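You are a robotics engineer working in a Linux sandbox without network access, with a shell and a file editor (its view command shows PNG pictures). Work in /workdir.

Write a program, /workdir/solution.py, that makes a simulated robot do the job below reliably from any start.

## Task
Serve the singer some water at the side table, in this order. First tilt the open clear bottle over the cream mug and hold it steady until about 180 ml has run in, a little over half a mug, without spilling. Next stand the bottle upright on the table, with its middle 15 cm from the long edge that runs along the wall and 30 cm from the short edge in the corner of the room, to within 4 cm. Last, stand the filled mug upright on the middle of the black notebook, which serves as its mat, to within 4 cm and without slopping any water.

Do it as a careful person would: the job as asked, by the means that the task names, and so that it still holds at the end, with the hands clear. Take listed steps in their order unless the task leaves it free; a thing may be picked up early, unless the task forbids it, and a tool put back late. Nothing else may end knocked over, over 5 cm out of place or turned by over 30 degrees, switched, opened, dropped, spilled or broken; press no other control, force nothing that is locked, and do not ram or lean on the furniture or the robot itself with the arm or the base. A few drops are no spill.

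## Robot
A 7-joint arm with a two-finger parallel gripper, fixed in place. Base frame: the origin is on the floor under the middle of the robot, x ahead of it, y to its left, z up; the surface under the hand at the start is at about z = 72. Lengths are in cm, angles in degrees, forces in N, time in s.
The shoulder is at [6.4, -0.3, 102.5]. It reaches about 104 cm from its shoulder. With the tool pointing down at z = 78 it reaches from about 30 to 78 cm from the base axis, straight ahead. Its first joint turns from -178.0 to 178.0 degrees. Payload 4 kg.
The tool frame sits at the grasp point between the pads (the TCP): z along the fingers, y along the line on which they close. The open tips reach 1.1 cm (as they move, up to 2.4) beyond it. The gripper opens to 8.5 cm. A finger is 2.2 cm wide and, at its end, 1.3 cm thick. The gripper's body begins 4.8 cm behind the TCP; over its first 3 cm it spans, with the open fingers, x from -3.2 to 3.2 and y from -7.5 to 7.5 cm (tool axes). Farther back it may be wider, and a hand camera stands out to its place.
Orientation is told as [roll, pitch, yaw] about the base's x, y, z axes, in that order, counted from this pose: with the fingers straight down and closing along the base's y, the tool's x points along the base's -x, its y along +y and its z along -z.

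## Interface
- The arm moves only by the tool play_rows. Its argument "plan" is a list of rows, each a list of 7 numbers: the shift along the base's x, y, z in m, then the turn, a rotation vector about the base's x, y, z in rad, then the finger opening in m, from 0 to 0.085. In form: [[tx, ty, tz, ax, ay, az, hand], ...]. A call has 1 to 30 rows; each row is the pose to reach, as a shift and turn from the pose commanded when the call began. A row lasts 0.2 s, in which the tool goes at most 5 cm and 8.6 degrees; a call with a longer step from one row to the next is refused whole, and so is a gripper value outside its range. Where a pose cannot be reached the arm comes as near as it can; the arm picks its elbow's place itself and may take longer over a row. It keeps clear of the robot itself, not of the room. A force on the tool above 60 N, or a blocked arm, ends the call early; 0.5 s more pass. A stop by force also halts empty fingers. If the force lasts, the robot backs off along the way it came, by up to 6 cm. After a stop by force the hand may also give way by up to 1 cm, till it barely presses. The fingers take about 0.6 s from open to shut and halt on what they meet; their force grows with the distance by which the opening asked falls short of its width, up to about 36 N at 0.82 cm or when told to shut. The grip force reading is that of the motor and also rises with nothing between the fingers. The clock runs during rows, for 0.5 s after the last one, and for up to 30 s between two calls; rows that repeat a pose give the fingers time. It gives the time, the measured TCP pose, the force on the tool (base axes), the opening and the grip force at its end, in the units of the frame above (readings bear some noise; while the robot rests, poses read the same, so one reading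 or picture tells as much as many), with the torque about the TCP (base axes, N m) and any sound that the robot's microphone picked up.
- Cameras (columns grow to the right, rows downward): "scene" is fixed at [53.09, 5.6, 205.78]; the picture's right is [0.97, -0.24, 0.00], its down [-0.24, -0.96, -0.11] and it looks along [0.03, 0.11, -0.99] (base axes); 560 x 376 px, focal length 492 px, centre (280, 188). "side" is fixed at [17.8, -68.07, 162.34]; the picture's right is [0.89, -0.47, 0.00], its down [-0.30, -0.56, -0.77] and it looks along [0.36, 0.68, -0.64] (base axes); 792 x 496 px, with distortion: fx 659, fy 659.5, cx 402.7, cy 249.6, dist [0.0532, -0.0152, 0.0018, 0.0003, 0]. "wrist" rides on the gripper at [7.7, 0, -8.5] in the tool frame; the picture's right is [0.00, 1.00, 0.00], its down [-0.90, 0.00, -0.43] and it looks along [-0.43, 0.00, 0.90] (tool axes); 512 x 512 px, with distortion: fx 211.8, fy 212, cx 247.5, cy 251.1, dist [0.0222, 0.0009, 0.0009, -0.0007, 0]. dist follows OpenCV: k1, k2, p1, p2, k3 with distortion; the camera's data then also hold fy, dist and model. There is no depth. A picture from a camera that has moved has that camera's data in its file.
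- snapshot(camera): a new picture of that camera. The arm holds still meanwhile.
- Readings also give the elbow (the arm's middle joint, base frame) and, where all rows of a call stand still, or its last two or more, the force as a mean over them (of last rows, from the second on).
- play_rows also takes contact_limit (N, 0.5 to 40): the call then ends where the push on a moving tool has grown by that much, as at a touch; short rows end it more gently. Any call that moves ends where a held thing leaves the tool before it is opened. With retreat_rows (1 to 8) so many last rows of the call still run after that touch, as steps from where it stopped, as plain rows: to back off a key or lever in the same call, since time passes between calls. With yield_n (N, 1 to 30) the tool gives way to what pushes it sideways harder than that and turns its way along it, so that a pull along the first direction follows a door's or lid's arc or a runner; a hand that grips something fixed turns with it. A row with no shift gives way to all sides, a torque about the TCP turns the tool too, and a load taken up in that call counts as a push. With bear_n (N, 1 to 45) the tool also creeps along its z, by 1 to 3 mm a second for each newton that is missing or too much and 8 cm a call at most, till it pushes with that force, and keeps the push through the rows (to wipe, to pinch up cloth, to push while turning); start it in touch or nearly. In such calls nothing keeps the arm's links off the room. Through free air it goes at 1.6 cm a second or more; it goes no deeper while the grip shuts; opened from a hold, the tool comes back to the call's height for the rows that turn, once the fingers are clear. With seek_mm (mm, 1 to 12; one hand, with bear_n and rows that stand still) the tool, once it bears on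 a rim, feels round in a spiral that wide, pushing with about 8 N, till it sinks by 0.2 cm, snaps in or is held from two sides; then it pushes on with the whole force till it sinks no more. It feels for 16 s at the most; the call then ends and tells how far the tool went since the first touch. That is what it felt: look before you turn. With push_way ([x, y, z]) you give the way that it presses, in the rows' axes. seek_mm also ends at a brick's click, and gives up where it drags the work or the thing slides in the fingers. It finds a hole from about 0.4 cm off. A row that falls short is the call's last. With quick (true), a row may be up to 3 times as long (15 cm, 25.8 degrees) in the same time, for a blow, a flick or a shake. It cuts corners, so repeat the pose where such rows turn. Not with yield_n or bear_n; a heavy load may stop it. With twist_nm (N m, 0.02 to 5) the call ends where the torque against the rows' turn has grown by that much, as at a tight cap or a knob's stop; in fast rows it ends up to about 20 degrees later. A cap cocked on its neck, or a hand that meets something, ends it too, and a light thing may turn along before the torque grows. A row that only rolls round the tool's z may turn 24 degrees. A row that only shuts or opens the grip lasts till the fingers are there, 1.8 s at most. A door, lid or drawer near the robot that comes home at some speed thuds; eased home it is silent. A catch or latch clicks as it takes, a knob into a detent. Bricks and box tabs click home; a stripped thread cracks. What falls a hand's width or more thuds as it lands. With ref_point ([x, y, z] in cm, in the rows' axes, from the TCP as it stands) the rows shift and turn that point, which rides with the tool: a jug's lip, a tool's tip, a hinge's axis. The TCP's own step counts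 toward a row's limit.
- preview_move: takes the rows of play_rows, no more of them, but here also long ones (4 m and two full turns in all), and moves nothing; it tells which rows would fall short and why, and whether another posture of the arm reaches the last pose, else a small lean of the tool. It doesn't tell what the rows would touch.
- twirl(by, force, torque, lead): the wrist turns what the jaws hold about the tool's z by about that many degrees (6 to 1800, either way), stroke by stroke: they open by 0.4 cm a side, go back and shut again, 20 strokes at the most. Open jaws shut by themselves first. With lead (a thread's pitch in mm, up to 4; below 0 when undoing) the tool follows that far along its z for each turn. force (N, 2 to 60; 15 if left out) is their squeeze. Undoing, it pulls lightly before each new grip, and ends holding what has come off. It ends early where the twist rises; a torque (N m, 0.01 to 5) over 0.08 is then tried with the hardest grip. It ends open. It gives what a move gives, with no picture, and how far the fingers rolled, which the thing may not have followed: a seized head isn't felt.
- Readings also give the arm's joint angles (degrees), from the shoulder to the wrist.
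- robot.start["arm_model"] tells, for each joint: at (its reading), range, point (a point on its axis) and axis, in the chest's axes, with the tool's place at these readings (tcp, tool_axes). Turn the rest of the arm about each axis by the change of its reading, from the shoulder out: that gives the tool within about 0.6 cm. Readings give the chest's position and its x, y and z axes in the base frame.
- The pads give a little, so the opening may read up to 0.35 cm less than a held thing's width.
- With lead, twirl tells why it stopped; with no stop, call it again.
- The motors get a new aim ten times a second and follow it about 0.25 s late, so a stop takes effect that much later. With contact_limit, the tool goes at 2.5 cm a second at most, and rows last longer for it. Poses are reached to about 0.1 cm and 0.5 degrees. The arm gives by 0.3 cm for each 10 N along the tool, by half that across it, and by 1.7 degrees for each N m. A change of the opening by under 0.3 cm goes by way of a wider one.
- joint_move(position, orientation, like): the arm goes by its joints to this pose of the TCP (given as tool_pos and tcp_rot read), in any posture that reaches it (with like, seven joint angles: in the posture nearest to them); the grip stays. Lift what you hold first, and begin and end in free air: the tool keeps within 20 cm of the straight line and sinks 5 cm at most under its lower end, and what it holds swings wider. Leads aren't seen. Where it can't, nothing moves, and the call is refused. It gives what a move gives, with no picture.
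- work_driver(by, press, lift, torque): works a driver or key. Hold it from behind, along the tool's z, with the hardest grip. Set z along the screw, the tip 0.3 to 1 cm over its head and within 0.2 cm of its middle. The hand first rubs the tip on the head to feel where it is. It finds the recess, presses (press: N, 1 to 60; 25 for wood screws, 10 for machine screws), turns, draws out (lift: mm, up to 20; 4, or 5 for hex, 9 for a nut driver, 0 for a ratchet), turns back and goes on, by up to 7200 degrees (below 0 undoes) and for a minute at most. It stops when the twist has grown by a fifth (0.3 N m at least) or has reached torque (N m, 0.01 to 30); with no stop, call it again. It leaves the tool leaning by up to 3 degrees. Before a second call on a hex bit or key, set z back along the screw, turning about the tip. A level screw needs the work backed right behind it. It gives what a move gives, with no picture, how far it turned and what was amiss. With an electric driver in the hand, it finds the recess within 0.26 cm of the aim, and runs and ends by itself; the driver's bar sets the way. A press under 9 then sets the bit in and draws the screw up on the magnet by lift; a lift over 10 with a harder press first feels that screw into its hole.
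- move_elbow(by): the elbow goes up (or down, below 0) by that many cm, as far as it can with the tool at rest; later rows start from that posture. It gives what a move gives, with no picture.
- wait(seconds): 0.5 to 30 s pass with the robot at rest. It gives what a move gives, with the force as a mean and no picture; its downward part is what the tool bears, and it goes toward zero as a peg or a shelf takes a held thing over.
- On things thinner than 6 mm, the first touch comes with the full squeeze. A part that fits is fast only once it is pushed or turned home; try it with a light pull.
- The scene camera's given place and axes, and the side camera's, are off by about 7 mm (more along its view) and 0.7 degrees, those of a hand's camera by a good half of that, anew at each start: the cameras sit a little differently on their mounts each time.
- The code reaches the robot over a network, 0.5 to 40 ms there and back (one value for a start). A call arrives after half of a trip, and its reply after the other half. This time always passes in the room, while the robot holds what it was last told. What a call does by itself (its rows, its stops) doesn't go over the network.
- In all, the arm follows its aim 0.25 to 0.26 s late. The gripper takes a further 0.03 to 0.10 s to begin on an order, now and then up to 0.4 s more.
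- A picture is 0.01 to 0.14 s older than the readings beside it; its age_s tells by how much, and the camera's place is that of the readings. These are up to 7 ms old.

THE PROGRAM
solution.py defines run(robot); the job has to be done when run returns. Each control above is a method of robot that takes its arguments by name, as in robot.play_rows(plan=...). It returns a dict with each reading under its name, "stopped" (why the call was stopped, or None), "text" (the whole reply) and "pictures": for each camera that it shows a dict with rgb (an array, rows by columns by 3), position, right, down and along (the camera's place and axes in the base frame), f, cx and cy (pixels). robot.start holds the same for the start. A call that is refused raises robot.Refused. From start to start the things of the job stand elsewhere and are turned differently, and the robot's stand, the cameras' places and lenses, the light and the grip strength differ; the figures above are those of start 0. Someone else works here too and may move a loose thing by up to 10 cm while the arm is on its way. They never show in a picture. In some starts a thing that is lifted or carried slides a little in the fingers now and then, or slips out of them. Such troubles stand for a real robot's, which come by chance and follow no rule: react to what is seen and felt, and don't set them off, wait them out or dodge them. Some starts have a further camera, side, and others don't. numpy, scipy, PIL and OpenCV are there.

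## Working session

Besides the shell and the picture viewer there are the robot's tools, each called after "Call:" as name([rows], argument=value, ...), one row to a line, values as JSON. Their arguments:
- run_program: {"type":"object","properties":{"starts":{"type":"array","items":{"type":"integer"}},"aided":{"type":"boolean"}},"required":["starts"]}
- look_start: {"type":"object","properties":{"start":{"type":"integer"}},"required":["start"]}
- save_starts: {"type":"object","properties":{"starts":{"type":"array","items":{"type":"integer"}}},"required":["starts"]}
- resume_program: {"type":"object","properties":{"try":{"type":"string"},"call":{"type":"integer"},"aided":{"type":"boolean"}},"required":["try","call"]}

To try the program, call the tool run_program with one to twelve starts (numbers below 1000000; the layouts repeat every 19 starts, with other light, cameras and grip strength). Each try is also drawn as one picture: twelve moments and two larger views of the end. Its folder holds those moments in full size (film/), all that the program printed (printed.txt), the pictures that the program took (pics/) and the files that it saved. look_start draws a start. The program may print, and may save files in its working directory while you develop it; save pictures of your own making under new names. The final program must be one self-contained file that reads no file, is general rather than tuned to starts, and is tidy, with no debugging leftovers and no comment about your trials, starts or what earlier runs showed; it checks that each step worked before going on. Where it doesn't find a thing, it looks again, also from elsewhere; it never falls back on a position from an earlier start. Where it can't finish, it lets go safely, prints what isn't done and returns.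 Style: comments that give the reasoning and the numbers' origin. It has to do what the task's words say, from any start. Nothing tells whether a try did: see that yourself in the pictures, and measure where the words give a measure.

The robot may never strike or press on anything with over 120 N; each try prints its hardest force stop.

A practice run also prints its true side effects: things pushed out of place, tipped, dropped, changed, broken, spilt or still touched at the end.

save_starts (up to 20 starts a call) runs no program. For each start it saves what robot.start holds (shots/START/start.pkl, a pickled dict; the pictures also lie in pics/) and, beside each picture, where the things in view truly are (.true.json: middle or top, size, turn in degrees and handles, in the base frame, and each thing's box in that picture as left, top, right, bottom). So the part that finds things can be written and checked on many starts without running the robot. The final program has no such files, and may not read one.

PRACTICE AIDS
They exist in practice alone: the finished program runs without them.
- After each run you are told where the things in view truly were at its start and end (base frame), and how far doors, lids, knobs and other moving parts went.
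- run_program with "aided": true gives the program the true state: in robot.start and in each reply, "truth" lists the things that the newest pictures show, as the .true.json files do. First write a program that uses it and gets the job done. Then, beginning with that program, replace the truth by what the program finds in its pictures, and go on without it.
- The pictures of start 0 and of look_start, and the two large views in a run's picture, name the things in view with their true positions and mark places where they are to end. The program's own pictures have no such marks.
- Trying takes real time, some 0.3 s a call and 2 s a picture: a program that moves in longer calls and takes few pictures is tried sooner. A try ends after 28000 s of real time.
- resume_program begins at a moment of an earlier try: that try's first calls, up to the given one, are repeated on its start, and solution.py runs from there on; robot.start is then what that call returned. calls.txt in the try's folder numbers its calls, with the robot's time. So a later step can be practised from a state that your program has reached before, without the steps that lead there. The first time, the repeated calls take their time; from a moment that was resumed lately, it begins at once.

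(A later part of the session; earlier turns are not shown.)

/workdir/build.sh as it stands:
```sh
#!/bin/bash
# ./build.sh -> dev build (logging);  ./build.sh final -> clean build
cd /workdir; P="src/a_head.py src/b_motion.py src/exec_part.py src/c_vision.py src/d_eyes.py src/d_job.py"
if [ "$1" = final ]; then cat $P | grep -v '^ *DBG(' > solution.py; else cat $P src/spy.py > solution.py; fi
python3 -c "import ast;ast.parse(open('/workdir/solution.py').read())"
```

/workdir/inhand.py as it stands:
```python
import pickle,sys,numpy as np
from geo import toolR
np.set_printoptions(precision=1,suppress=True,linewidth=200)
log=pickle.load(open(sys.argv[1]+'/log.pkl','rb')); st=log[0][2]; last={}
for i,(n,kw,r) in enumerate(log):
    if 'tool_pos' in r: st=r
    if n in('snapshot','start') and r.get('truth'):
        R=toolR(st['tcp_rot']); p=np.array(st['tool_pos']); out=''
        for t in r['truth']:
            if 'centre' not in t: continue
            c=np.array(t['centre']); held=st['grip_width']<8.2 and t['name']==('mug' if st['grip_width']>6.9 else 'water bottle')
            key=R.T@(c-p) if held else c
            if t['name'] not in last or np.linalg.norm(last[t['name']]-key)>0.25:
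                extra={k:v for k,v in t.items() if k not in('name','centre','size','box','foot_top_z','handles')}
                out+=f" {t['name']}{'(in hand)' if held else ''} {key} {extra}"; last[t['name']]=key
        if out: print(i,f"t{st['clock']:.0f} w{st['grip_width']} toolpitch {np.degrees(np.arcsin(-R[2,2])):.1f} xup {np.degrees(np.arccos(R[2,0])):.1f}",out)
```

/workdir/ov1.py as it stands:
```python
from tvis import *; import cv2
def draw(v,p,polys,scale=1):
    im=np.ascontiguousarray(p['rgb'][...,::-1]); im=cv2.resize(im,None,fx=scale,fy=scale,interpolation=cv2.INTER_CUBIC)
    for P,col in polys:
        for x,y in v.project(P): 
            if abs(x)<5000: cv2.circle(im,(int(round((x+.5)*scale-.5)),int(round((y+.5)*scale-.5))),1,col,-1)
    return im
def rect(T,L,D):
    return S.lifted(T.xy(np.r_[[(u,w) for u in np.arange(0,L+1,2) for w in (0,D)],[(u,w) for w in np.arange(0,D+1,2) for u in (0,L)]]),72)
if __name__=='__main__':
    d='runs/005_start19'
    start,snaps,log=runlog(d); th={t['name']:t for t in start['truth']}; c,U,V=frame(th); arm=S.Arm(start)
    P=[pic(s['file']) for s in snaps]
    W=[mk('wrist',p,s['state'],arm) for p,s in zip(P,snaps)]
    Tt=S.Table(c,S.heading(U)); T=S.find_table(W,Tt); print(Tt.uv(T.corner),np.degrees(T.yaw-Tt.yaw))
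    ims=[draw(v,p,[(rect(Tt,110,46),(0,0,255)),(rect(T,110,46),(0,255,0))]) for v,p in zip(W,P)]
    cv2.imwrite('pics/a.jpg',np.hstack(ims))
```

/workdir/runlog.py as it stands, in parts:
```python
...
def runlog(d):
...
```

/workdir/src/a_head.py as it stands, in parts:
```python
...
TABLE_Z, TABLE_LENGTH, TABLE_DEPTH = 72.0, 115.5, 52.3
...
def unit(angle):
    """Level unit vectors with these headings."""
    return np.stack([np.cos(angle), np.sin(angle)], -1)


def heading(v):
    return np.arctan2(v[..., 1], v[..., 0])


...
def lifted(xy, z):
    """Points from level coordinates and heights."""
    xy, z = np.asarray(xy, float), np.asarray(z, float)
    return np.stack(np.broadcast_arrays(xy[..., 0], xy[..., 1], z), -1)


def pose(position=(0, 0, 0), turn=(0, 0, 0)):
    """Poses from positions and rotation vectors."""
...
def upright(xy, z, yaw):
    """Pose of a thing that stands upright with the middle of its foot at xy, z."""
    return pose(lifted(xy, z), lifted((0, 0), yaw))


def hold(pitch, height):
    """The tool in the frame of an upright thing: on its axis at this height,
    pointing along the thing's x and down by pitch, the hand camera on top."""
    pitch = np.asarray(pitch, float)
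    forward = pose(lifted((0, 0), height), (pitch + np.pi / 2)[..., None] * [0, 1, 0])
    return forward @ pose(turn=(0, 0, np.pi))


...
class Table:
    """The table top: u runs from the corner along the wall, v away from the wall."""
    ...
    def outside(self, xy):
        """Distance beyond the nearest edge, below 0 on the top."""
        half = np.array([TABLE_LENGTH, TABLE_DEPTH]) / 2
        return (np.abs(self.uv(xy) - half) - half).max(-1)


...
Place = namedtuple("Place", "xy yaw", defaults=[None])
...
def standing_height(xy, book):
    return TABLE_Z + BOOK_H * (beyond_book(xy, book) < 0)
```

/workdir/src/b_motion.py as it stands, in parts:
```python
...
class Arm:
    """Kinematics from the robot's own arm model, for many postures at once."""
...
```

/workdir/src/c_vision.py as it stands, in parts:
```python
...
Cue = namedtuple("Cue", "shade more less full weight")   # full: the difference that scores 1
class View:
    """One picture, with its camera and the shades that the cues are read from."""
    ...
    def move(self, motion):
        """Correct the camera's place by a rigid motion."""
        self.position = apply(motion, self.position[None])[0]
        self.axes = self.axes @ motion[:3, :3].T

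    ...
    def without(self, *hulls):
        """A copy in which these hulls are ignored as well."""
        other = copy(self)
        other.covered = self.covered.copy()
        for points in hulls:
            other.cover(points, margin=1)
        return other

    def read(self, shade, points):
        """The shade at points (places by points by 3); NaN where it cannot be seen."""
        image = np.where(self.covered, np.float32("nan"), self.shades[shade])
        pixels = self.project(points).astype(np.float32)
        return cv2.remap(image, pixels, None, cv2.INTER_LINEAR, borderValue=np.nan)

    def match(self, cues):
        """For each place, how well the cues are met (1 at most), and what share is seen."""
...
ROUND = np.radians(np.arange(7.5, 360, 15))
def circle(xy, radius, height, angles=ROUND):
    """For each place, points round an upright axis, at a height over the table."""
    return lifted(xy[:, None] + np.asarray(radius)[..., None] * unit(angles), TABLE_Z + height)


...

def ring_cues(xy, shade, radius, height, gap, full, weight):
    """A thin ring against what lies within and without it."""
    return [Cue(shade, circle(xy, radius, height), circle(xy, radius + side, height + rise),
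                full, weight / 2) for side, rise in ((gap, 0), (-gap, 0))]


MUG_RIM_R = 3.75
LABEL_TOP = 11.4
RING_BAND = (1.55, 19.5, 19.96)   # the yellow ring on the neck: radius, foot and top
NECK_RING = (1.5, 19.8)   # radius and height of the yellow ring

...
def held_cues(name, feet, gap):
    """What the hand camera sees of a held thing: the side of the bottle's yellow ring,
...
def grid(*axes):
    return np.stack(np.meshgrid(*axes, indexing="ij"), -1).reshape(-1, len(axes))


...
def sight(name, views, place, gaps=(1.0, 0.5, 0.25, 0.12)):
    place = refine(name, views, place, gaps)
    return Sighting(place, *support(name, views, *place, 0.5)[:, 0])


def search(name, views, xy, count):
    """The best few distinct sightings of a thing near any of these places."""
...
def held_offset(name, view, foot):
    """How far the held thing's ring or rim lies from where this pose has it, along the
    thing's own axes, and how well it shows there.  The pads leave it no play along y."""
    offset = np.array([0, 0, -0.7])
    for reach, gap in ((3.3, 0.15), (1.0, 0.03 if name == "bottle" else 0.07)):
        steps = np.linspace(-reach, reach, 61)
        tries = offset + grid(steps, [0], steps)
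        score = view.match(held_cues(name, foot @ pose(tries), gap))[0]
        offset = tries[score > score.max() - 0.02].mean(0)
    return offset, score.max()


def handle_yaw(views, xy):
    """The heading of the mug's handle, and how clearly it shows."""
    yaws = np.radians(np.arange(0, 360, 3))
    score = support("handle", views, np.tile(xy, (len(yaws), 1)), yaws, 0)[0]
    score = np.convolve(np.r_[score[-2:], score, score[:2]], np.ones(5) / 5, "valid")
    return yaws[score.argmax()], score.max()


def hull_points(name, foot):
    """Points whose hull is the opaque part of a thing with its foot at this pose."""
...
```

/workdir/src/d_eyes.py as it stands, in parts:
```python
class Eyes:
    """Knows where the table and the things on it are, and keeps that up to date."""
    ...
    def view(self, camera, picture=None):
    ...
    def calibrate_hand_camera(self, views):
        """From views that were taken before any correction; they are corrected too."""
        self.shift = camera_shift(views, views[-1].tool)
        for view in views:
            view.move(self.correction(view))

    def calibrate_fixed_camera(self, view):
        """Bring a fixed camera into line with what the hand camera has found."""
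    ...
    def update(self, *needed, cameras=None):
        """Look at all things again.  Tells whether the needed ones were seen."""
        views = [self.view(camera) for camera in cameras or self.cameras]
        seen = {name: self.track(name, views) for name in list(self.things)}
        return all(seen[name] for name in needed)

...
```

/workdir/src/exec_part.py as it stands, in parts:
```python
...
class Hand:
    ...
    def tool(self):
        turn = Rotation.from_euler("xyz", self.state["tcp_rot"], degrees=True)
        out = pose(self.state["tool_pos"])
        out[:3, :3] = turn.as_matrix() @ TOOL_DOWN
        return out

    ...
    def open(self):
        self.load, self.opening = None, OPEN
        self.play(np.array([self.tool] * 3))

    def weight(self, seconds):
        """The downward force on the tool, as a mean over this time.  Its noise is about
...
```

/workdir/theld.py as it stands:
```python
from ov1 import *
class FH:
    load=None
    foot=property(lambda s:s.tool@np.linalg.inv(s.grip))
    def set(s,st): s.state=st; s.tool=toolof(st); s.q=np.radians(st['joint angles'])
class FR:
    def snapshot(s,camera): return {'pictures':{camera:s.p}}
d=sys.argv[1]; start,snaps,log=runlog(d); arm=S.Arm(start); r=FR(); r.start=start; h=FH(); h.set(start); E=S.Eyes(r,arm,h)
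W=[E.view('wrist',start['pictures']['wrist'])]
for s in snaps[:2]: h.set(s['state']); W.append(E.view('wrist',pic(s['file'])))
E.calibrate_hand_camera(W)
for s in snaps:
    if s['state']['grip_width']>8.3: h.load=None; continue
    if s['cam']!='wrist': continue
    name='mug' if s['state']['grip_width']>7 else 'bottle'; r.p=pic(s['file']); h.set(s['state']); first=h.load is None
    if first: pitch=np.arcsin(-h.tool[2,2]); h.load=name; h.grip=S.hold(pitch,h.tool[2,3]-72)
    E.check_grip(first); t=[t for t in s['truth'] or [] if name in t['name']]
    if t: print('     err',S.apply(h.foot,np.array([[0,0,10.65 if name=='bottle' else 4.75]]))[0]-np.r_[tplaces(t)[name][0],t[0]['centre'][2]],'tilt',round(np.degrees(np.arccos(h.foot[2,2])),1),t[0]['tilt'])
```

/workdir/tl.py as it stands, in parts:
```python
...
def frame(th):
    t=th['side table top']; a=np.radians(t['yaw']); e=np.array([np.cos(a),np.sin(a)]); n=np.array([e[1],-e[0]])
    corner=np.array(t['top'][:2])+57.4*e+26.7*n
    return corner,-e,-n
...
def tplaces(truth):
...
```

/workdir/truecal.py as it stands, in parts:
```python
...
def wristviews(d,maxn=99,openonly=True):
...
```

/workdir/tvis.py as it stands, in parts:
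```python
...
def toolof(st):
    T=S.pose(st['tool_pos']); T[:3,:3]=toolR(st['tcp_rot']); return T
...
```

```bash
cd /workdir && cat > fitring.py <<'E'
from ov1 import *; import truecal
d=sys.argv[1]; start,snaps,log=runlog(d); m=truecal.fit(truecal.wristviews(d)); print(m); cam=S.pose((7.7,0,-8.5)); M=cam@S.pose(m[:3],m[3:])@np.linalg.inv(cam)
s=[s for s in snaps if s['cam']=='wrist' and s['state']['grip_width']<7][0]
p=pic(s['file']); v=S.View('wrist',p); T=toolof(s['state']); v.move(T@M@np.linalg.inv(T)); xy=tplaces(s['truth'])['bottle'][0]
foot=S.upright(xy,72,S.heading(T[:2,2])); res=[]
for r in np.arange(1.3,1.7,.025):
  for lo in np.arange(19.1,19.9,.03):
    for h in np.arange(.3,.6,.03):
        S.RING_BAND=(r,lo,lo+h); res.append((v.match(S.held_cues('bottle',foot[None],.03))[0][0],r,lo,lo+h))
print(np.array(sorted(res)[-4:])); S.RING_BAND=sorted(res)[-1][1:]
cv2.imwrite('pics/a.jpg',draw(v,p,[(c.more[0],(0,0,255)) for c in S.held_cues('bottle',foot[None],0.)],2)[:300,250:750])
E
OMP_NUM_THREADS=1 python3 fitring.py runs/008_start38
```

```text
[-0.21  0.18 -0.56 -0.01  0.    0.01]
[[ 0.6   1.4  19.55 19.97]
 [ 0.61  1.47 19.55 19.97]
 [ 0.63  1.42 19.55 19.97]
 [ 0.63  1.45 19.55 19.97]]
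```

View /workdir/pics/a.jpg

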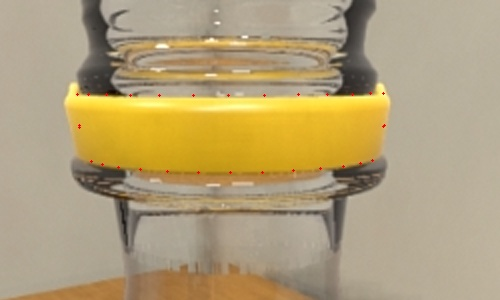

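```bash
cd /workdir && python3 - <<'E'
def rep(a,b):
    global s
    assert a in s,a
    s=s.replace(a,b)
s=open('src/c_vision.py').read()
rep("RING_BAND = (1.55, 19.5, 19.96)","RING_BAND = (1.45, 19.55, 19.97)")
rep("NECK_RING = (1.5, 19.8)    # radius and height of the yellow ring","NECK_RING = (1.5, 19.8)")
rep('''    offset = np.array([0, 0, -0.7])
    for reach, gap in ((3.3, 0.15), (1.0, 0.03 if name == "bottle" else 0.07)):
        steps = np.linspace(-reach, reach, 61)
        tries = offset + grid(steps, [0], steps)
        score = view.match(held_cues(name, foot @ pose(tries), gap))[0]
''','''    offset = np.array([0, 0, -0.7])
    for reach, sideways, gap in ((3.3, 0.25, 0.15), (0.9, 0.2, 0.07), (0.4, 0.06, 0.04)):
        steps = np.linspace(-reach, reach, 41)
        tries = offset + grid(steps, np.linspace(-sideways, sideways, 7), steps)
        score = view.match(held_cues(name, foot @ pose(tries), gap))[0]
''')
rep('''  The pads leave it no play along y."""''','''"""''')
open('src/c_vision.py','w').write(s)
E
./build.sh; time python3 theld.py runs/008_start38 | paste - - - | cut -c1-200
```

```text
[0 t0] grip 0.01 0.39 0.63	[0 t0] held [-0.01  0.   10.03] 18.20	     err [-0.15  0.54 -0.05] tilt 0.2 0
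[0 t0] grip -0.04 0.01 0.62	[0 t0] held [-0.01  0.   10.02] 18.45	     err [-0.12  0.6  -0.  ] tilt 0.2 0
[0 t0] grip 0.07 -0.00 0.60	[0 t0] held [-0.01  0.   10.03] 18.04	     err [-0.12  0.6  -0.01] tilt 0.3 0
[0 t0] grip -0.05 -0.01 0.58	[0 t0] held [-0.01  0.   10.04] 18.32	     err [-0.28  0.51 -0.02] tilt 0.2 0
[0 t0] grip -0.03 0.01 0.60	[0 t0] held [-0.01  0.   10.03] 18.52	     err [-0.28  0.5  -0.01] tilt 0.4 0
[0 t0] grip -0.69 -0.10 0.61	[0 t0] held [-0.01  0.   10.14] 22.75	     err [-0.03  0.06 -0.5 ] tilt 65.4 67
[0 t0] grip -0.00 0.13 0.64	[0 t0] held [-0.01  0.   10.  ] 22.77	     err [-0.1   0.16 -0.45] tilt 65.4 67
[0 t0] grip -0.34 -0.06 0.58	[0 t0] held [-0.01  0.   10.06] 24.82	     err [-0.39  0.55  0.03] tilt 6.5 5
[0 t0] grip 0.00 0.05 0.60	[0 t0] held [-0.01  0.   10.01] 24.80	     err [-0.39  0.54  0.08] tilt 6.5 5
[0 t0] grip -0.23 -0.01 0.58	[0 t0] held [-0.01  0.   10.02] 26.21	     err [-0.11  0.7   0.11] tilt 8.1 5
[0 t0] grip -0.01 0.04 0.59	[0 t0] held [-0.01  0.    9.98] 26.26	     err [-0.11  0.69  0.15] tilt 8.2 5
[0 t0] grip -0.33 -0.16 0.73	[0 t0] held [0.33 0.   6.85] 55.10	     err [-0.06 -0.09 -0.05] tilt 0.1 0
[0 t0] grip -0.01 0.11 0.77	[0 t0] held [0.34 0.   6.74] 55.10	     err [-0.09 -0.07  0.07] tilt 0.1 0
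[0 t0] grip -0.00 -0.00 0.78	[0 t0] held [0.34 0.   6.74] 55.10	     err [-0.09 -0.07  0.07] tilt 0.1 0
[0 t0] grip -0.06 -0.10 0.66	[0 t0] held [0.4  0.   6.84] 55.10	     err [-0.01 -0.06  0.04] tilt 0.2 0
[0 t0] grip -0.00 0.00 0.66	[0 t0] held [0.4  0.   6.84] 55.10	     err [-0.02 -0.06  0.04] tilt 0.2 0Traceback (most recent call last):
  File "<stdin>", line 7, in <module>
  File "<stdin>", line 3, in rep
AssertionError: NECK_RING = (1.5, 19.8)    # radius and height of the yellow ring

real	0m4.296s
user	0m4.123s
sys	0m0.364s
```

```bash
cd /workdir && cat > ed.py <<'E'
class Ed:
    def __init__(s,f): s.f='/workdir/src/'+f; s.s=open(s.f).read()
    def __enter__(s): return s
    def __call__(s,a,b):
        assert s.s.count(a)==1,(s.s.count(a),a); s.s=s.s.replace(a,b)
    def between(s,a,b,new):
        i=s.s.index(a); j=s.s.index(b,i) if b else len(s.s); s.s=s.s[:i]+new+s.s[j:]
    def __exit__(s,t,*a):
        if t is None: open(s.f,'w').write(s.s)
E
python3 - <<'E'
from ed import Ed
with Ed('c_vision.py') as e:
    e("RING_BAND = (1.55, 19.5, 19.96)","RING_BAND = (1.45, 19.55, 19.97)")
    e.between("NECK_RING = ","\n\n\ndef mug_cues","")
    e("*ring_cues(xy, \"yellow\", *NECK_RING, gap + 0.3, 0.1, 0.4)]","*ring_cues(xy, \"yellow\", RING_BAND[0], np.mean(RING_BAND[1:]), gap + 0.3, 0.1, 0.4)]")
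    e.between("    offset = np.array([0, 0, -0.7])","        offset = tries[score",'''    offset = np.array([0, 0, -0.7])
    for reach, sideways, gap in ((3.3, 0.25, 0.15), (0.9, 0.2, 0.07), (0.4, 0.06, 0.04)):
        steps = np.linspace(-reach, reach, 41)
        tries = offset + grid(steps, np.linspace(-sideways, sideways, 7), steps)
        score = view.match(held_cues(name, foot @ pose(tries), gap))[0]
''')
    e('''  The pads leave it no play along y."""''','''"""''')
E
./build.sh; time python3 theld.py runs/008_start38 | paste - - - | cut -c1-200 | sed -n '1,2p;6,12p;15p'
```

```text
[0 t0] grip -0.42 0.39 0.72	[0 t0] held [ 0.42  0.   10.03] 18.20	     err [-0.08  0.12 -0.05] tilt 0.2 0
[0 t0] grip -0.02 0.00 0.71	[0 t0] held [ 0.42  0.   10.03] 18.34	     err [-0.05  0.18 -0.01] tilt 0.1 0
[0 t0] grip -0.76 -0.08 0.73	[0 t0] held [ 0.42  0.   10.15] 22.50	     err [ 0.07 -0.09 -0.12] tilt 65.7 67
[0 t0] grip 0.01 0.17 0.76	[0 t0] held [0.42 0.   9.98] 22.46	     err [-0.02  0.03 -0.06] tilt 65.7 67
[0 t0] grip -0.23 -0.08 0.66	[0 t0] held [ 0.42  0.   10.06] 23.83	     err [-0.17  0.2  -0.01] tilt 5.5 5
[0 t0] grip -0.04 0.05 0.68	[0 t0] held [ 0.42  0.   10.  ] 24.08	     err [-0.16  0.2   0.04] tilt 5.8 5
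[0 t0] grip -0.21 -0.00 0.65	[0 t0] held [ 0.42  0.   10.01] 25.34	     err [-0.04  0.29  0.07] tilt 7.2 5
[0 t0] grip 0.01 0.04 0.67	[0 t0] held [0.42 0.   9.97] 25.30	     err [-0.04  0.29  0.1 ] tilt 7.2 5
[0 t0] grip -0.37 -0.05 0.73	[0 t0] held [0.37 0.   6.85] 55.10	     err [-0.05 -0.06 -0.05] tilt 0.1 0
[0 t0] grip -0.05 -0.06 0.65	[0 t0] held [0.42 0.   6.86] 55.10	     err [-0.03 -0.05  0.02] tilt 0.2 0
real	0m12.180s
user	0m10.198s
sys	0m2.473s
```

Call:
run_program(starts=[40,48,49,42], aided=true)

```text
start 40: the program ran to its end; ended at 225 s after 112 calls; force stops 0; side effects: none; picture: runs/009_start40/film.png
truly, at the start (base frame, cm): water bottle middle [48.2, 36.6, 82.6], turned -50.0 degrees; mug middle [28.4, 53.6, 76.7], turned 121.0 degrees; side table top top [59.0, 20.2, 72.0], turned 135.0 degrees; notebook middle [69.7, -5.9, 72.6], turned -79.0 degrees
truly, at the end (base frame, cm): water bottle middle [46.6, 49.1, 82.6], turned -111.0 degrees; mug middle [71.1, -8.2, 78.0], turned -50.0 degrees; side table top top [59.0, 20.2, 72.0], turned 135.0 degrees; notebook middle [69.7, -5.9, 72.6], turned -79.0 degrees; lid middle [68.0, 24.0, 72.6], turned 135.0 degrees
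Done: 180 ml poured, the bottle 2.0 cm and the mug 0.2 cm from their places (940s real, cpu 46) {'joint_move': 36, 'snapshot': 96, 'play_rows': 281, 'wait': 464}

start 48: the program ran to its end; ended at 314 s after 103 calls; force stops 0; side effects: none; picture: runs/009_start48/film.png
truly, at the start (base frame, cm): water bottle middle [54.1, -3.1, 82.6], turned 6.0 degrees; mug middle [40.0, 30.3, 76.7], turned 5.0 degrees; side table top top [51.0, -22.5, 72.0], turned 90.0 degrees; notebook middle [41.5, -37.2, 72.6], turned 138.0 degrees; pen pot middle [66.0, -5.3, 76.9], turned 90.0 degrees
truly, at the end (base frame, cm): water bottle middle [54.1, -3.1, 82.6], turned 6.0 degrees; mug middle [40.0, 30.3, 76.7], turned 5.0 degrees; side table top top [51.0, -22.5, 72.0], turned 90.0 degrees; notebook middle [41.5, -37.2, 72.6], turned 138.0 degrees; pen pot middle [66.0, -5.3, 76.9], turned 90.0 degrees; lid middle [60.0, -27.8, 72.6], turned 90.0 degrees
While trying to pour 180 ml into the mug: the bottle cannot be seen
While trying to pour 180 ml into the mug: the bottle cannot be seen
While trying to pour 180 ml into the mug: the bottle cannot be seen
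While trying to pour 180 ml into the mug: the bottle cannot be seen
While trying to pour 180 ml into the mug: the bottle cannot be seen
While trying to pour 180 ml into the mug: the bottle cannot be seen
Not done: pour 180 ml into the mug; stand the bottle on its spot; stand the mug on the notebook (499s real, cpu 91) {'joint_move': 192, 'snapshot': 88, 'play_rows': 111}

start 49: the program ran to its end; ended at 257 s after 92 calls; force stops 0; side effects: none; picture: runs/009_start49/film.png
truly, at the start (base frame, cm): water bottle middle [57.4, -35.7, 82.6], turned 91.0 degrees; mug middle [64.8, -17.0, 76.7], turned -10.0 degrees; side table top top [51.0, -32.5, 72.0], turned 90.0 degrees; notebook middle [36.2, -50.0, 72.6], turned 152.0 degrees; pen pot middle [66.0, -36.2, 76.9], turned 90.0 degrees
truly, at the end (base frame, cm): water bottle middle [57.4, -35.7, 82.6], turned 91.0 degrees; mug middle [64.8, -17.0, 76.7], turned -10.0 degrees; side table top top [51.0, -32.5, 72.0], turned 90.0 degrees; notebook middle [36.2, -50.0, 72.6], turned 152.0 degrees; pen pot middle [66.0, -36.2, 76.9], turned 90.0 degrees; lid middle [60.0, -58.7, 72.6], turned 90.0 degrees
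While trying to pour 180 ml into the mug: the bottle cannot be seen
While trying to pour 180 ml into the mug: the bottle cannot be seen
While trying to pour 180 ml into the mug: the bottle cannot be seen
While trying to pour 180 ml into the mug: the bottle cannot be seen
While trying to pour 180 ml into the mug: no safe way was found
While trying to pour 180 ml into the mug: the bottle cannot be seen
Not done: pour 180 ml into the mug; stand the bottle on its spot; stand the mug on the notebook (404s real, cpu 84) {'joint_move': 136, 'snapshot': 76, 'play_rows': 91}

start 42: the program ran to its end; ended at 221 s after 110 calls; force stops 0; side effects: none; picture: runs/009_start42/film.png
truly, at the start (base frame, cm): water bottle middle [53.7, 1.5, 82.6], turned -89.0 degrees; mug middle [43.0, 54.8, 76.7], turned 44.0 degrees; side table top top [37.8, 41.4, 72.0], turned 135.0 degrees; notebook middle [80.8, 13.3, 72.6], turned -54.0 degrees; pen pot middle [57.6, 42.8, 76.9], turned 135.0 degrees
truly, at the end (base frame, cm): water bottle middle [26.9, 69.6, 82.6], turned -89.0 degrees; mug middle [82.6, 12.4, 78.0], turned -22.0 degrees; side table top top [37.8, 41.4, 72.0], turned 135.0 degrees; notebook middle [80.8, 13.3, 72.6], turned -54.0 degrees; lid middle [69.3, 22.6, 72.6], turned 135.0 degrees; pen pot middle [57.6, 42.8, 76.9], turned 135.0 degrees
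Done: 192 ml poured, the bottle 0.4 cm and the mug 0.1 cm from their places (943s real, cpu 43) {'joint_move': 34, 'snapshot': 104, 'play_rows': 288, 'wait': 458}
```

```bash
cd /workdir; grep -E "bottle|plan" runs/009_start48/out.txt | head -8; grep -E "bottle|plan" runs/009_start49/out.txt | head -8; grep -E "tilt|poured|held|touch" runs/009_start42/out.txt | tr '\n' ' '; echo;  grep -E "tilt|poured|held|touch" runs/009_start40/out.txt | tr '\n' ' '; python3 - <<'E'
import cv2,numpy as np,glob
ims=[cv2.imread(f) for n in (48,49) for f in sorted(glob.glob(f'/workdir/runs/009_start{n}/pics/*wrist.png'))[3:6]]
cv2.imwrite('/workdir/pics/a.jpg',cv2.resize(np.vstack([np.hstack(ims[:3]),np.hstack(ims[3:])]),None,fx=.75,fy=.75,interpolation=cv2.INTER_AREA))
E
```

```text
[4 t16] survey book=(41.6,-37.3,138)b0.63/2.9 pot=(66.2,-5.2)b0.52/2.9 cap=(60.5,-27.8)b0.69/3.0 mug=(37.4,30.1)b0.43/1.5 bottle=(54.2,-3.1)b0.56/2.6
[6 t16] plan bottle [29.85] pitch=0.31 yaw=0.87 turn=0.48 side=1.57 end_yaw=1.35 before=4.58 height=75.00 bulge=0.00
[10 t41] bottle (54.3,-2.8)b0.48/2.7 (54.2,-3.1)
[12 t45] bottle (54.4,-2.6)b0.34/1.0 (54.3,-2.8)
[14 t50] bottle (54.2,-2.4)b0.23/0.8 (54.4,-2.6)
While trying to pour 180 ml into the mug: the bottle cannot be seen
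[23 t73] survey book=(41.6,-37.1,139)b0.61/2.0 pot=(66.4,-5.0)b0.62/2.6 cap=(60.6,-27.7)b0.71/2.0 mug=(38.2,30.4)b0.43/2.0 bottle=(54.3,-2.8)b0.65/2.5
[23 t73] plan bottle [28.39] pitch=0.31 yaw=0.87 turn=0.46 side=1.57 end_yaw=1.34 before=4.52 height=75.00 bulge=0.00
[4 t16] survey book=(36.5,-50.0,152)b0.59/2.8 pot=(66.6,-36.4)b0.42/3.0 cap=(59.8,-58.9)b0.59/2.0 mug=(63.4,-16.9)b0.71/1.7 bottle=(58.2,-35.7)b0.51/2.8
[6 t16] plan bottle [49.48] pitch=0.31 yaw=0.00 turn=0.31 side=0.79 end_yaw=0.31 before=3.79 height=75.00 bulge=0.00
[10 t40] bottle (57.8,-35.6)b0.49/2.0 (58.2,-35.7)
[12 t43] bottle (58.8,-35.8)b0.37/0.7 (57.8,-35.6)
[14 t48] bottle (58.0,-36.0)b0.16/0.7 (58.8,-35.8)
While trying to pour 180 ml into the mug: the bottle cannot be seen
[23 t68] survey book=(36.2,-49.9,152)b0.60/1.8 pot=(66.4,-36.3)b0.45/3.0 cap=(60.6,-58.8)b0.66/1.0 mug=(63.4,-16.8)b0.66/1.9 bottle=(58.0,-35.6)b0.61/2.8
[23 t68] plan bottle [50.26] pitch=0.31 yaw=0.00 turn=0.32 side=0.79 end_yaw=0.32 before=3.82 height=75.00 bulge=0.00
[17 t48] held [-0.17 -0.11  9.85] 18.30 [20 t53] held [-0.17 -0.11  9.87] 18.47 [27 t62] held [-0.17 -0.11  9.85] 18.21 [33 t83] poured 0.00 3.16 [34 t83] held [-0.17 -0.11  9.91] 18.65 [39 t91] tilt 81.66 3.27 [41 t97] tilt 83.66 3.02 [43 t102] tilt 85.66 2.67 [45 t108] tilt 87.66 2.37 [47 t114] tilt 89.57 1.91 [49 t119] tilt 90.58 1.66 [51 t125] tilt 91.10 1.58 [53 t130] tilt 91.46 1.41 [55 t145] poured 191.64 1.28 [57 t148] held [-0.17 -0.11  9.91] 18.19 [64 t157] held [-0.17 -0.11  9.86] 18.23 [70 t166] touch True -0.00 [-0.4, 0.3, 0.7] [88 t194] held [-0.31 -0.03  6.9 ] 54.90 [91 t198] held [-0.32 -0.03  6.84] 54.90 [98 t208] held [-0.3  -0.03  6.91] 54.90 [103 t214] touch True -0.05 [-1.0, 0.4, -2.2] Done: 192 ml poured, the bottle 0.4 cm and the mug 0.1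 cm from their places 
[17 t51] held [-0.17 -0.01  9.98] 17.90 [20 t55] held [-0.17 -0.01  9.99] 18.67 [27 t64] held [-0.17 -0.01  9.94] 18.20 [33 t84] poured 0.00 3.13 [34 t84] held [-0.17 -0.01  9.99] 17.89 [39 t92] tilt 81.79 3.16 [41 t98] tilt 83.79 3.18 [43 t104] tilt 85.79 2.71 [45 t109] tilt 87.79 2.36 [47 t115] tilt 89.74 1.95 [49 t120] tilt 90.89 1.72 [51 t126] tilt 91.58 1.49 [53 t132] tilt 91.88 1.38 [55 t146] poured 180.43 1.36 [57 t149] held [-0.17 -0.01 10.  ] 18.23 [64 t157] held [-0.17 -0.01  9.98] 17.92 [70 t166] touch True 0.00 [0.3, 0.2, 0.8] [89 t194] held [-0.11  0.05  6.37] 89.64 [92 t199] held [-0.1   0.05  6.35] 89.64 [100 t211] held [-0.02  0.05  6.4 ] 89.64 [105 t218] touch True -0.02 [0.1, -0.4, -3.4] Done: 180 ml poured, the bottle 2.0 cm and the mug 0.2 cm from their places 
```

View /workdir/pics/a.jpg

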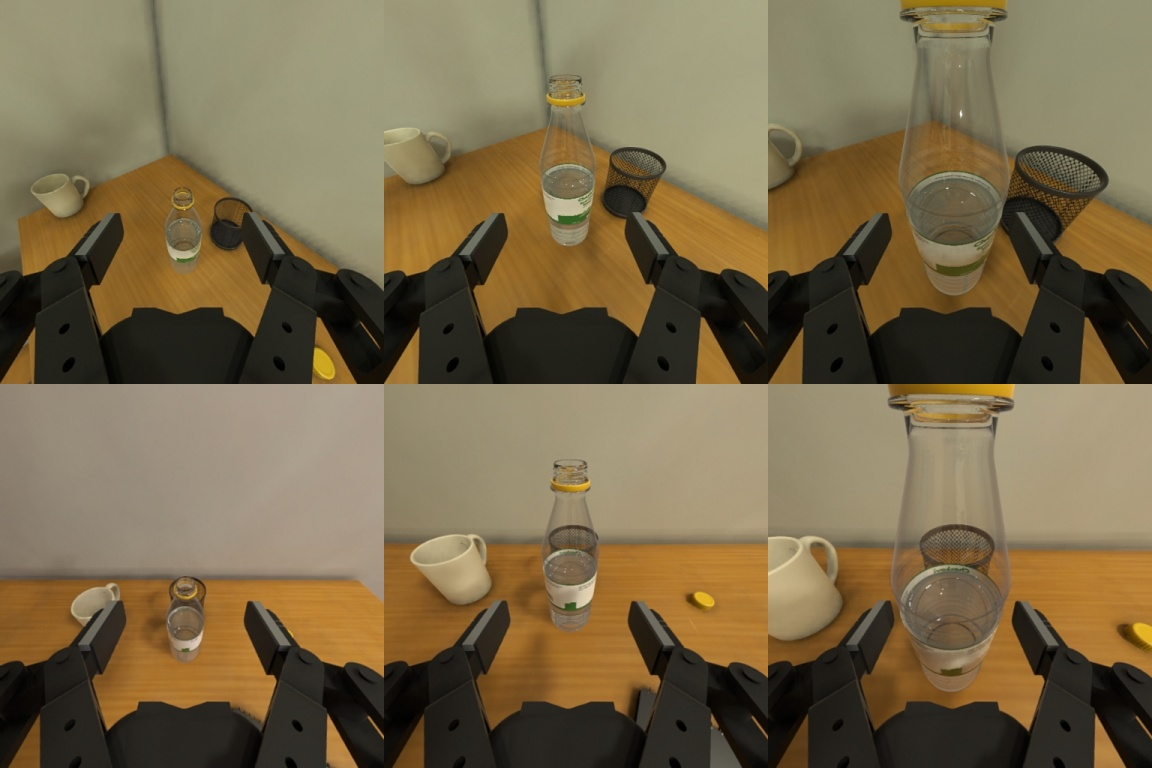

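```bash
cd /workdir && cat > mkset.py <<'E'
# cache of calibrated views with truth for offline cue tests
from tvis import *; import pickle,os
class FH:
    load=None
    foot=property(lambda s:s.tool@np.linalg.inv(s.grip))
    def set(s,st): s.state=st; s.tool=toolof(st); s.q=np.radians(st['joint angles'])
class FR: pass
def build(d,maxn=24):
    start,snaps,log=runlog(d); arm=S.Arm(start); r=FR(); r.start=start; h=FH(); h.set(start); E=S.Eyes(r,arm,h)
    known=tplaces(start['truth']); c,U,V=frame({t['name']:t for t in start['truth']})
    for s in snaps:
        for k,v in tplaces(s['truth'] or []).items(): known.setdefault(k,v)
    W=[E.view('wrist',start['pictures']['wrist'])]
    for s in snaps[:2]: h.set(s['state']); W.append(E.view('wrist',pic(s['file'])))
    E.calibrate_hand_camera(W); E.table=S.Table(c-.5*U-.9*V,S.heading(U)); E.things={k:S.Place(*v) for k,v in known.items()}
    h.set(start)
    for k in E.cameras:
        if k!='wrist': E.calibrate_fixed_camera(E.view(k,start['pictures'][k]))
    out=[]; seenpose=set()
    for s in snaps:
        known.update(tplaces(s['truth'] or [])); h.set(s['state']); w=s['state']['grip_width']
        key=(s['cam'],tuple(np.round(np.array(s['state']['tool_pos'])/2)),round(w))
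        if key in seenpose: continue
        seenpose.add(key); h.load=None if w>8.3 else 'mug' if w>7 else 'bottle'
        if h.load:
            if h.grip is None: h.grip=S.hold(np.arcsin(-h.tool[2,2]),h.tool[2,3]-72)
        else: h.grip=None
        v=E.view(s['cam'],pic(s['file']))
        out.append(dict(file=s['file'],cam=s['cam'],position=v.position,axes=v.axes,covered=np.packbits(v.covered),things={k:S.Place(*x) for k,x in known.items() if k!=h.load},table=(E.table.corner,E.table.yaw)))
    return out
def loadset(pat):
    for f in sorted(glob.glob(f'cache/{pat}.pkl')):
        for e in pickle.load(open(f,'rb')):
            v=S.View(e['cam'],pic(e['file'])); v.position,v.axes=e['position'],e['axes']; v.covered=np.unpackbits(e['covered'])[:v.covered.size].reshape(v.covered.shape).copy()
            yield e,v
if __name__=='__main__':
    os.makedirs('cache',exist_ok=True)
    for d in sys.argv[1:]: pickle.dump(build(d),open('cache/'+d.split('/')[-1]+'.pkl','wb'))
E
cat > tcue.py <<'E'
from mkset import *
def hull(n,th):
    xy,yaw=th[n]; return S.hull_points(n,S.upright(xy,S.standing_height(xy,th['book']),yaw or 0.))
R={}
for e,v in loadset(sys.argv[1] if sys.argv[1:] else '*'):
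    th=e['things']; T=S.Table(*e['table'])
    for n in('mug','bottle'):
        if n not in th: continue
        w=v.without(*[hull(o,th) for o in th if o not in(n,'book')]); w.move(S.pose((0,0,72-S.standing_height(th[n].xy,th['book']))))
        f=S.sight(n,[w],th[n],(.5,.25,.12))
        if f.seen<.6: continue
        ring=th[n].xy+S.grid(np.arange(-12,12.1),np.arange(-12,12.1)); dd=np.linalg.norm(ring-th[n].xy,axis=1); ring=ring[(dd>5)&(dd<12.5)&(T.outside(ring)<0)]
        false=S.search(n,[w],ring,1)[0].belief; dist=np.linalg.norm(v.position-S.lifted(th[n].xy,80))
        kind='fixed' if e['cam']!='wrist' else 'near' if dist<16 else 'mid' if dist<35 else 'far'
        R.setdefault((n,kind),[]).append((f.belief,false,np.linalg.norm(f.place.xy-th[n].xy),e['file']))
for k in sorted(R):
    a=np.array([x[:3] for x in R[k]]); worst=min(R[k])
    print(k,len(a),'belief',np.percentile(a[:,0],[0,10,50]),'false',np.percentile(a[:,1],[50,90,100]),'err',np.percentile(a[:,2],[50,90,100]),worst[3][5:])
E
export OMP_NUM_THREADS=1; (python3 mkset.py runs/008* runs/009* & python3 mkset.py runs/00[56]*; wait); time python3 tcue.py
python3 - <<'E'
from ed import Ed
with Ed('c_vision.py') as e:
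    e.between("def ring_cues(","MUG_RIM_R =",'''def ring_cues(view, xy, shade, radius, height, gap, full, weight):
    """A thin ring against what lies on either side of it in the picture."""
    ring = circle(xy, radius, height)
    across = np.cross(lifted(unit(ROUND + np.pi / 2), 0), view.position - ring)
    across *= gap / np.linalg.norm(across, axis=-1, keepdims=True)
    return [Cue(shade, ring, ring + side * across, full, weight / 2) for side in (1, -1)]


''')
    e.s=e.s.replace('*ring_cues(xy,','*ring_cues(view, xy,')
E
./build.sh; python3 tcue.py
```

```text
('bottle', 'far') 40 belief [0.31 0.41 0.53] false [0.17 0.26 0.35] err [0.25 0.57 0.91] 006_start33/pics/003_wrist.png
('bottle', 'fixed') 37 belief [0.19 0.22 0.38] false [0.12 0.27 0.31] err [0.28 0.62 0.75] 009_start40/pics/097_scene.png
('bottle', 'mid') 14 belief [0.29 0.36 0.57] false [0.13 0.17 0.2 ] err [0.5  0.69 1.22] 009_start49/pics/015_wrist.png
('bottle', 'near') 5 belief [0.15 0.18 0.24] false [0.16 0.23 0.26] err [0.32 0.63 0.69] 009_start49/pics/018_wrist.png
('mug', 'far') 45 belief [0.24 0.33 0.57] false [0.13 0.21 0.27] err [0.32 0.78 1.11] 009_start42/pics/021_wrist.png
('mug', 'fixed') 42 belief [0.25 0.32 0.54] false [0.17 0.24 0.26] err [0.09 0.48 0.59] 009_start40/pics/010_scene.png
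('mug', 'mid') 18 belief [0.42 0.44 0.55] false [0.13 0.21 0.33] err [0.4  1.07 1.26] 009_start40/pics/017_wrist.png
('mug', 'near') 3 belief [0.29 0.31 0.37] false [0.16 0.19 0.2 ] err [0.4  0.53 0.56] 008_start38/pics/041_wrist.png
('bottle', 'far') 39 belief [0.31 0.41 0.53] false [0.17 0.25 0.3 ] err [0.25 0.53 0.84] 006_start33/pics/003_wrist.png
('bottle', 'fixed') 37 belief [0.2  0.23 0.4 ] false [0.12 0.26 0.31] err [0.28 0.63 0.75] 009_start40/pics/097_scene.png
('bottle', 'mid') 14 belief [0.43 0.48 0.57] false [0.14 0.17 0.21] err [0.5  0.64 0.71] 009_start49/pics/015_wrist.png
('bottle', 'near') 2 belief [0.34 0.35 0.37] false [0.23 0.26 0.26] err [0.26 0.31 0.32] 009_start42/pics/018_wrist.png
('mug', 'far') 45 belief [0.24 0.36 0.57] false [0.13 0.19 0.23] err [0.31 0.58 1.05] 009_start42/pics/021_wrist.png
('mug', 'fixed') 42 belief [0.28 0.35 0.55] false [0.16 0.23 0.28] err [0.09 0.53 0.59] 009_start40/pics/010_scene.png
('mug', 'mid') 18 belief [0.42 0.44 0.55] false [0.13 0.18 0.22] err [0.4  1.07 1.28] 009_start40/pics/020_wrist.png
('mug', 'near') 3 belief [0.27 0.29 0.37] false [0.13 0.18 0.2 ] err [0.4  0.48 0.5 ] 008_start38/pics/041_wrist.png
real	0m26.302s
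user	0m25.833s
sys	0m0.375s
```

```bash
cd /workdir && python3 - <<'E'
from ed import Ed
with Ed('d_eyes.py') as e:
    e.between("        self.things[name] = found.place\n","    def update(",'''        (xy, yaw), step = found.place, found.place.xy - old.xy
        moved = np.linalg.norm(step) > 2
        if len(views) == 1 and not moved:
            # One slanting view tells the distance poorly, so little is taken from it.
            ray = lifted(xy, TABLE_Z + 8) - views[0].position
            level = ray[:2] / np.linalg.norm(ray)
            xy = xy - level * (step @ level)
        if name == "mug":
            yaw, clearness = handle_yaw(views, xy)
            if old.yaw is not None and not moved and clearness < 0.6:
                yaw = old.yaw
        self.things[name] = Place(xy, yaw)
        return True

''')
with Ed('d_job.py') as e:
    e('''            if not eyes.update(name, cameras=["wrist"] if stage else None):
''','''            # At the entry, much of the thing is out of the picture or behind the fingers.
            if not eyes.update(name, cameras=["wrist"] if stage else None) and stage < 2:
''')
    e('''                weight = hand.weight(4)
''','''                weight = hand.weight(2 if weight - wanted > 0.9 else 5)
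''')
    e("weight - wanted < 0.07","weight - wanted < 0.09")
    e('''found[name].belief < 0.4]''','''found[name].belief < 0.38]''')
E
./build.sh
```

```text
(no output)
```

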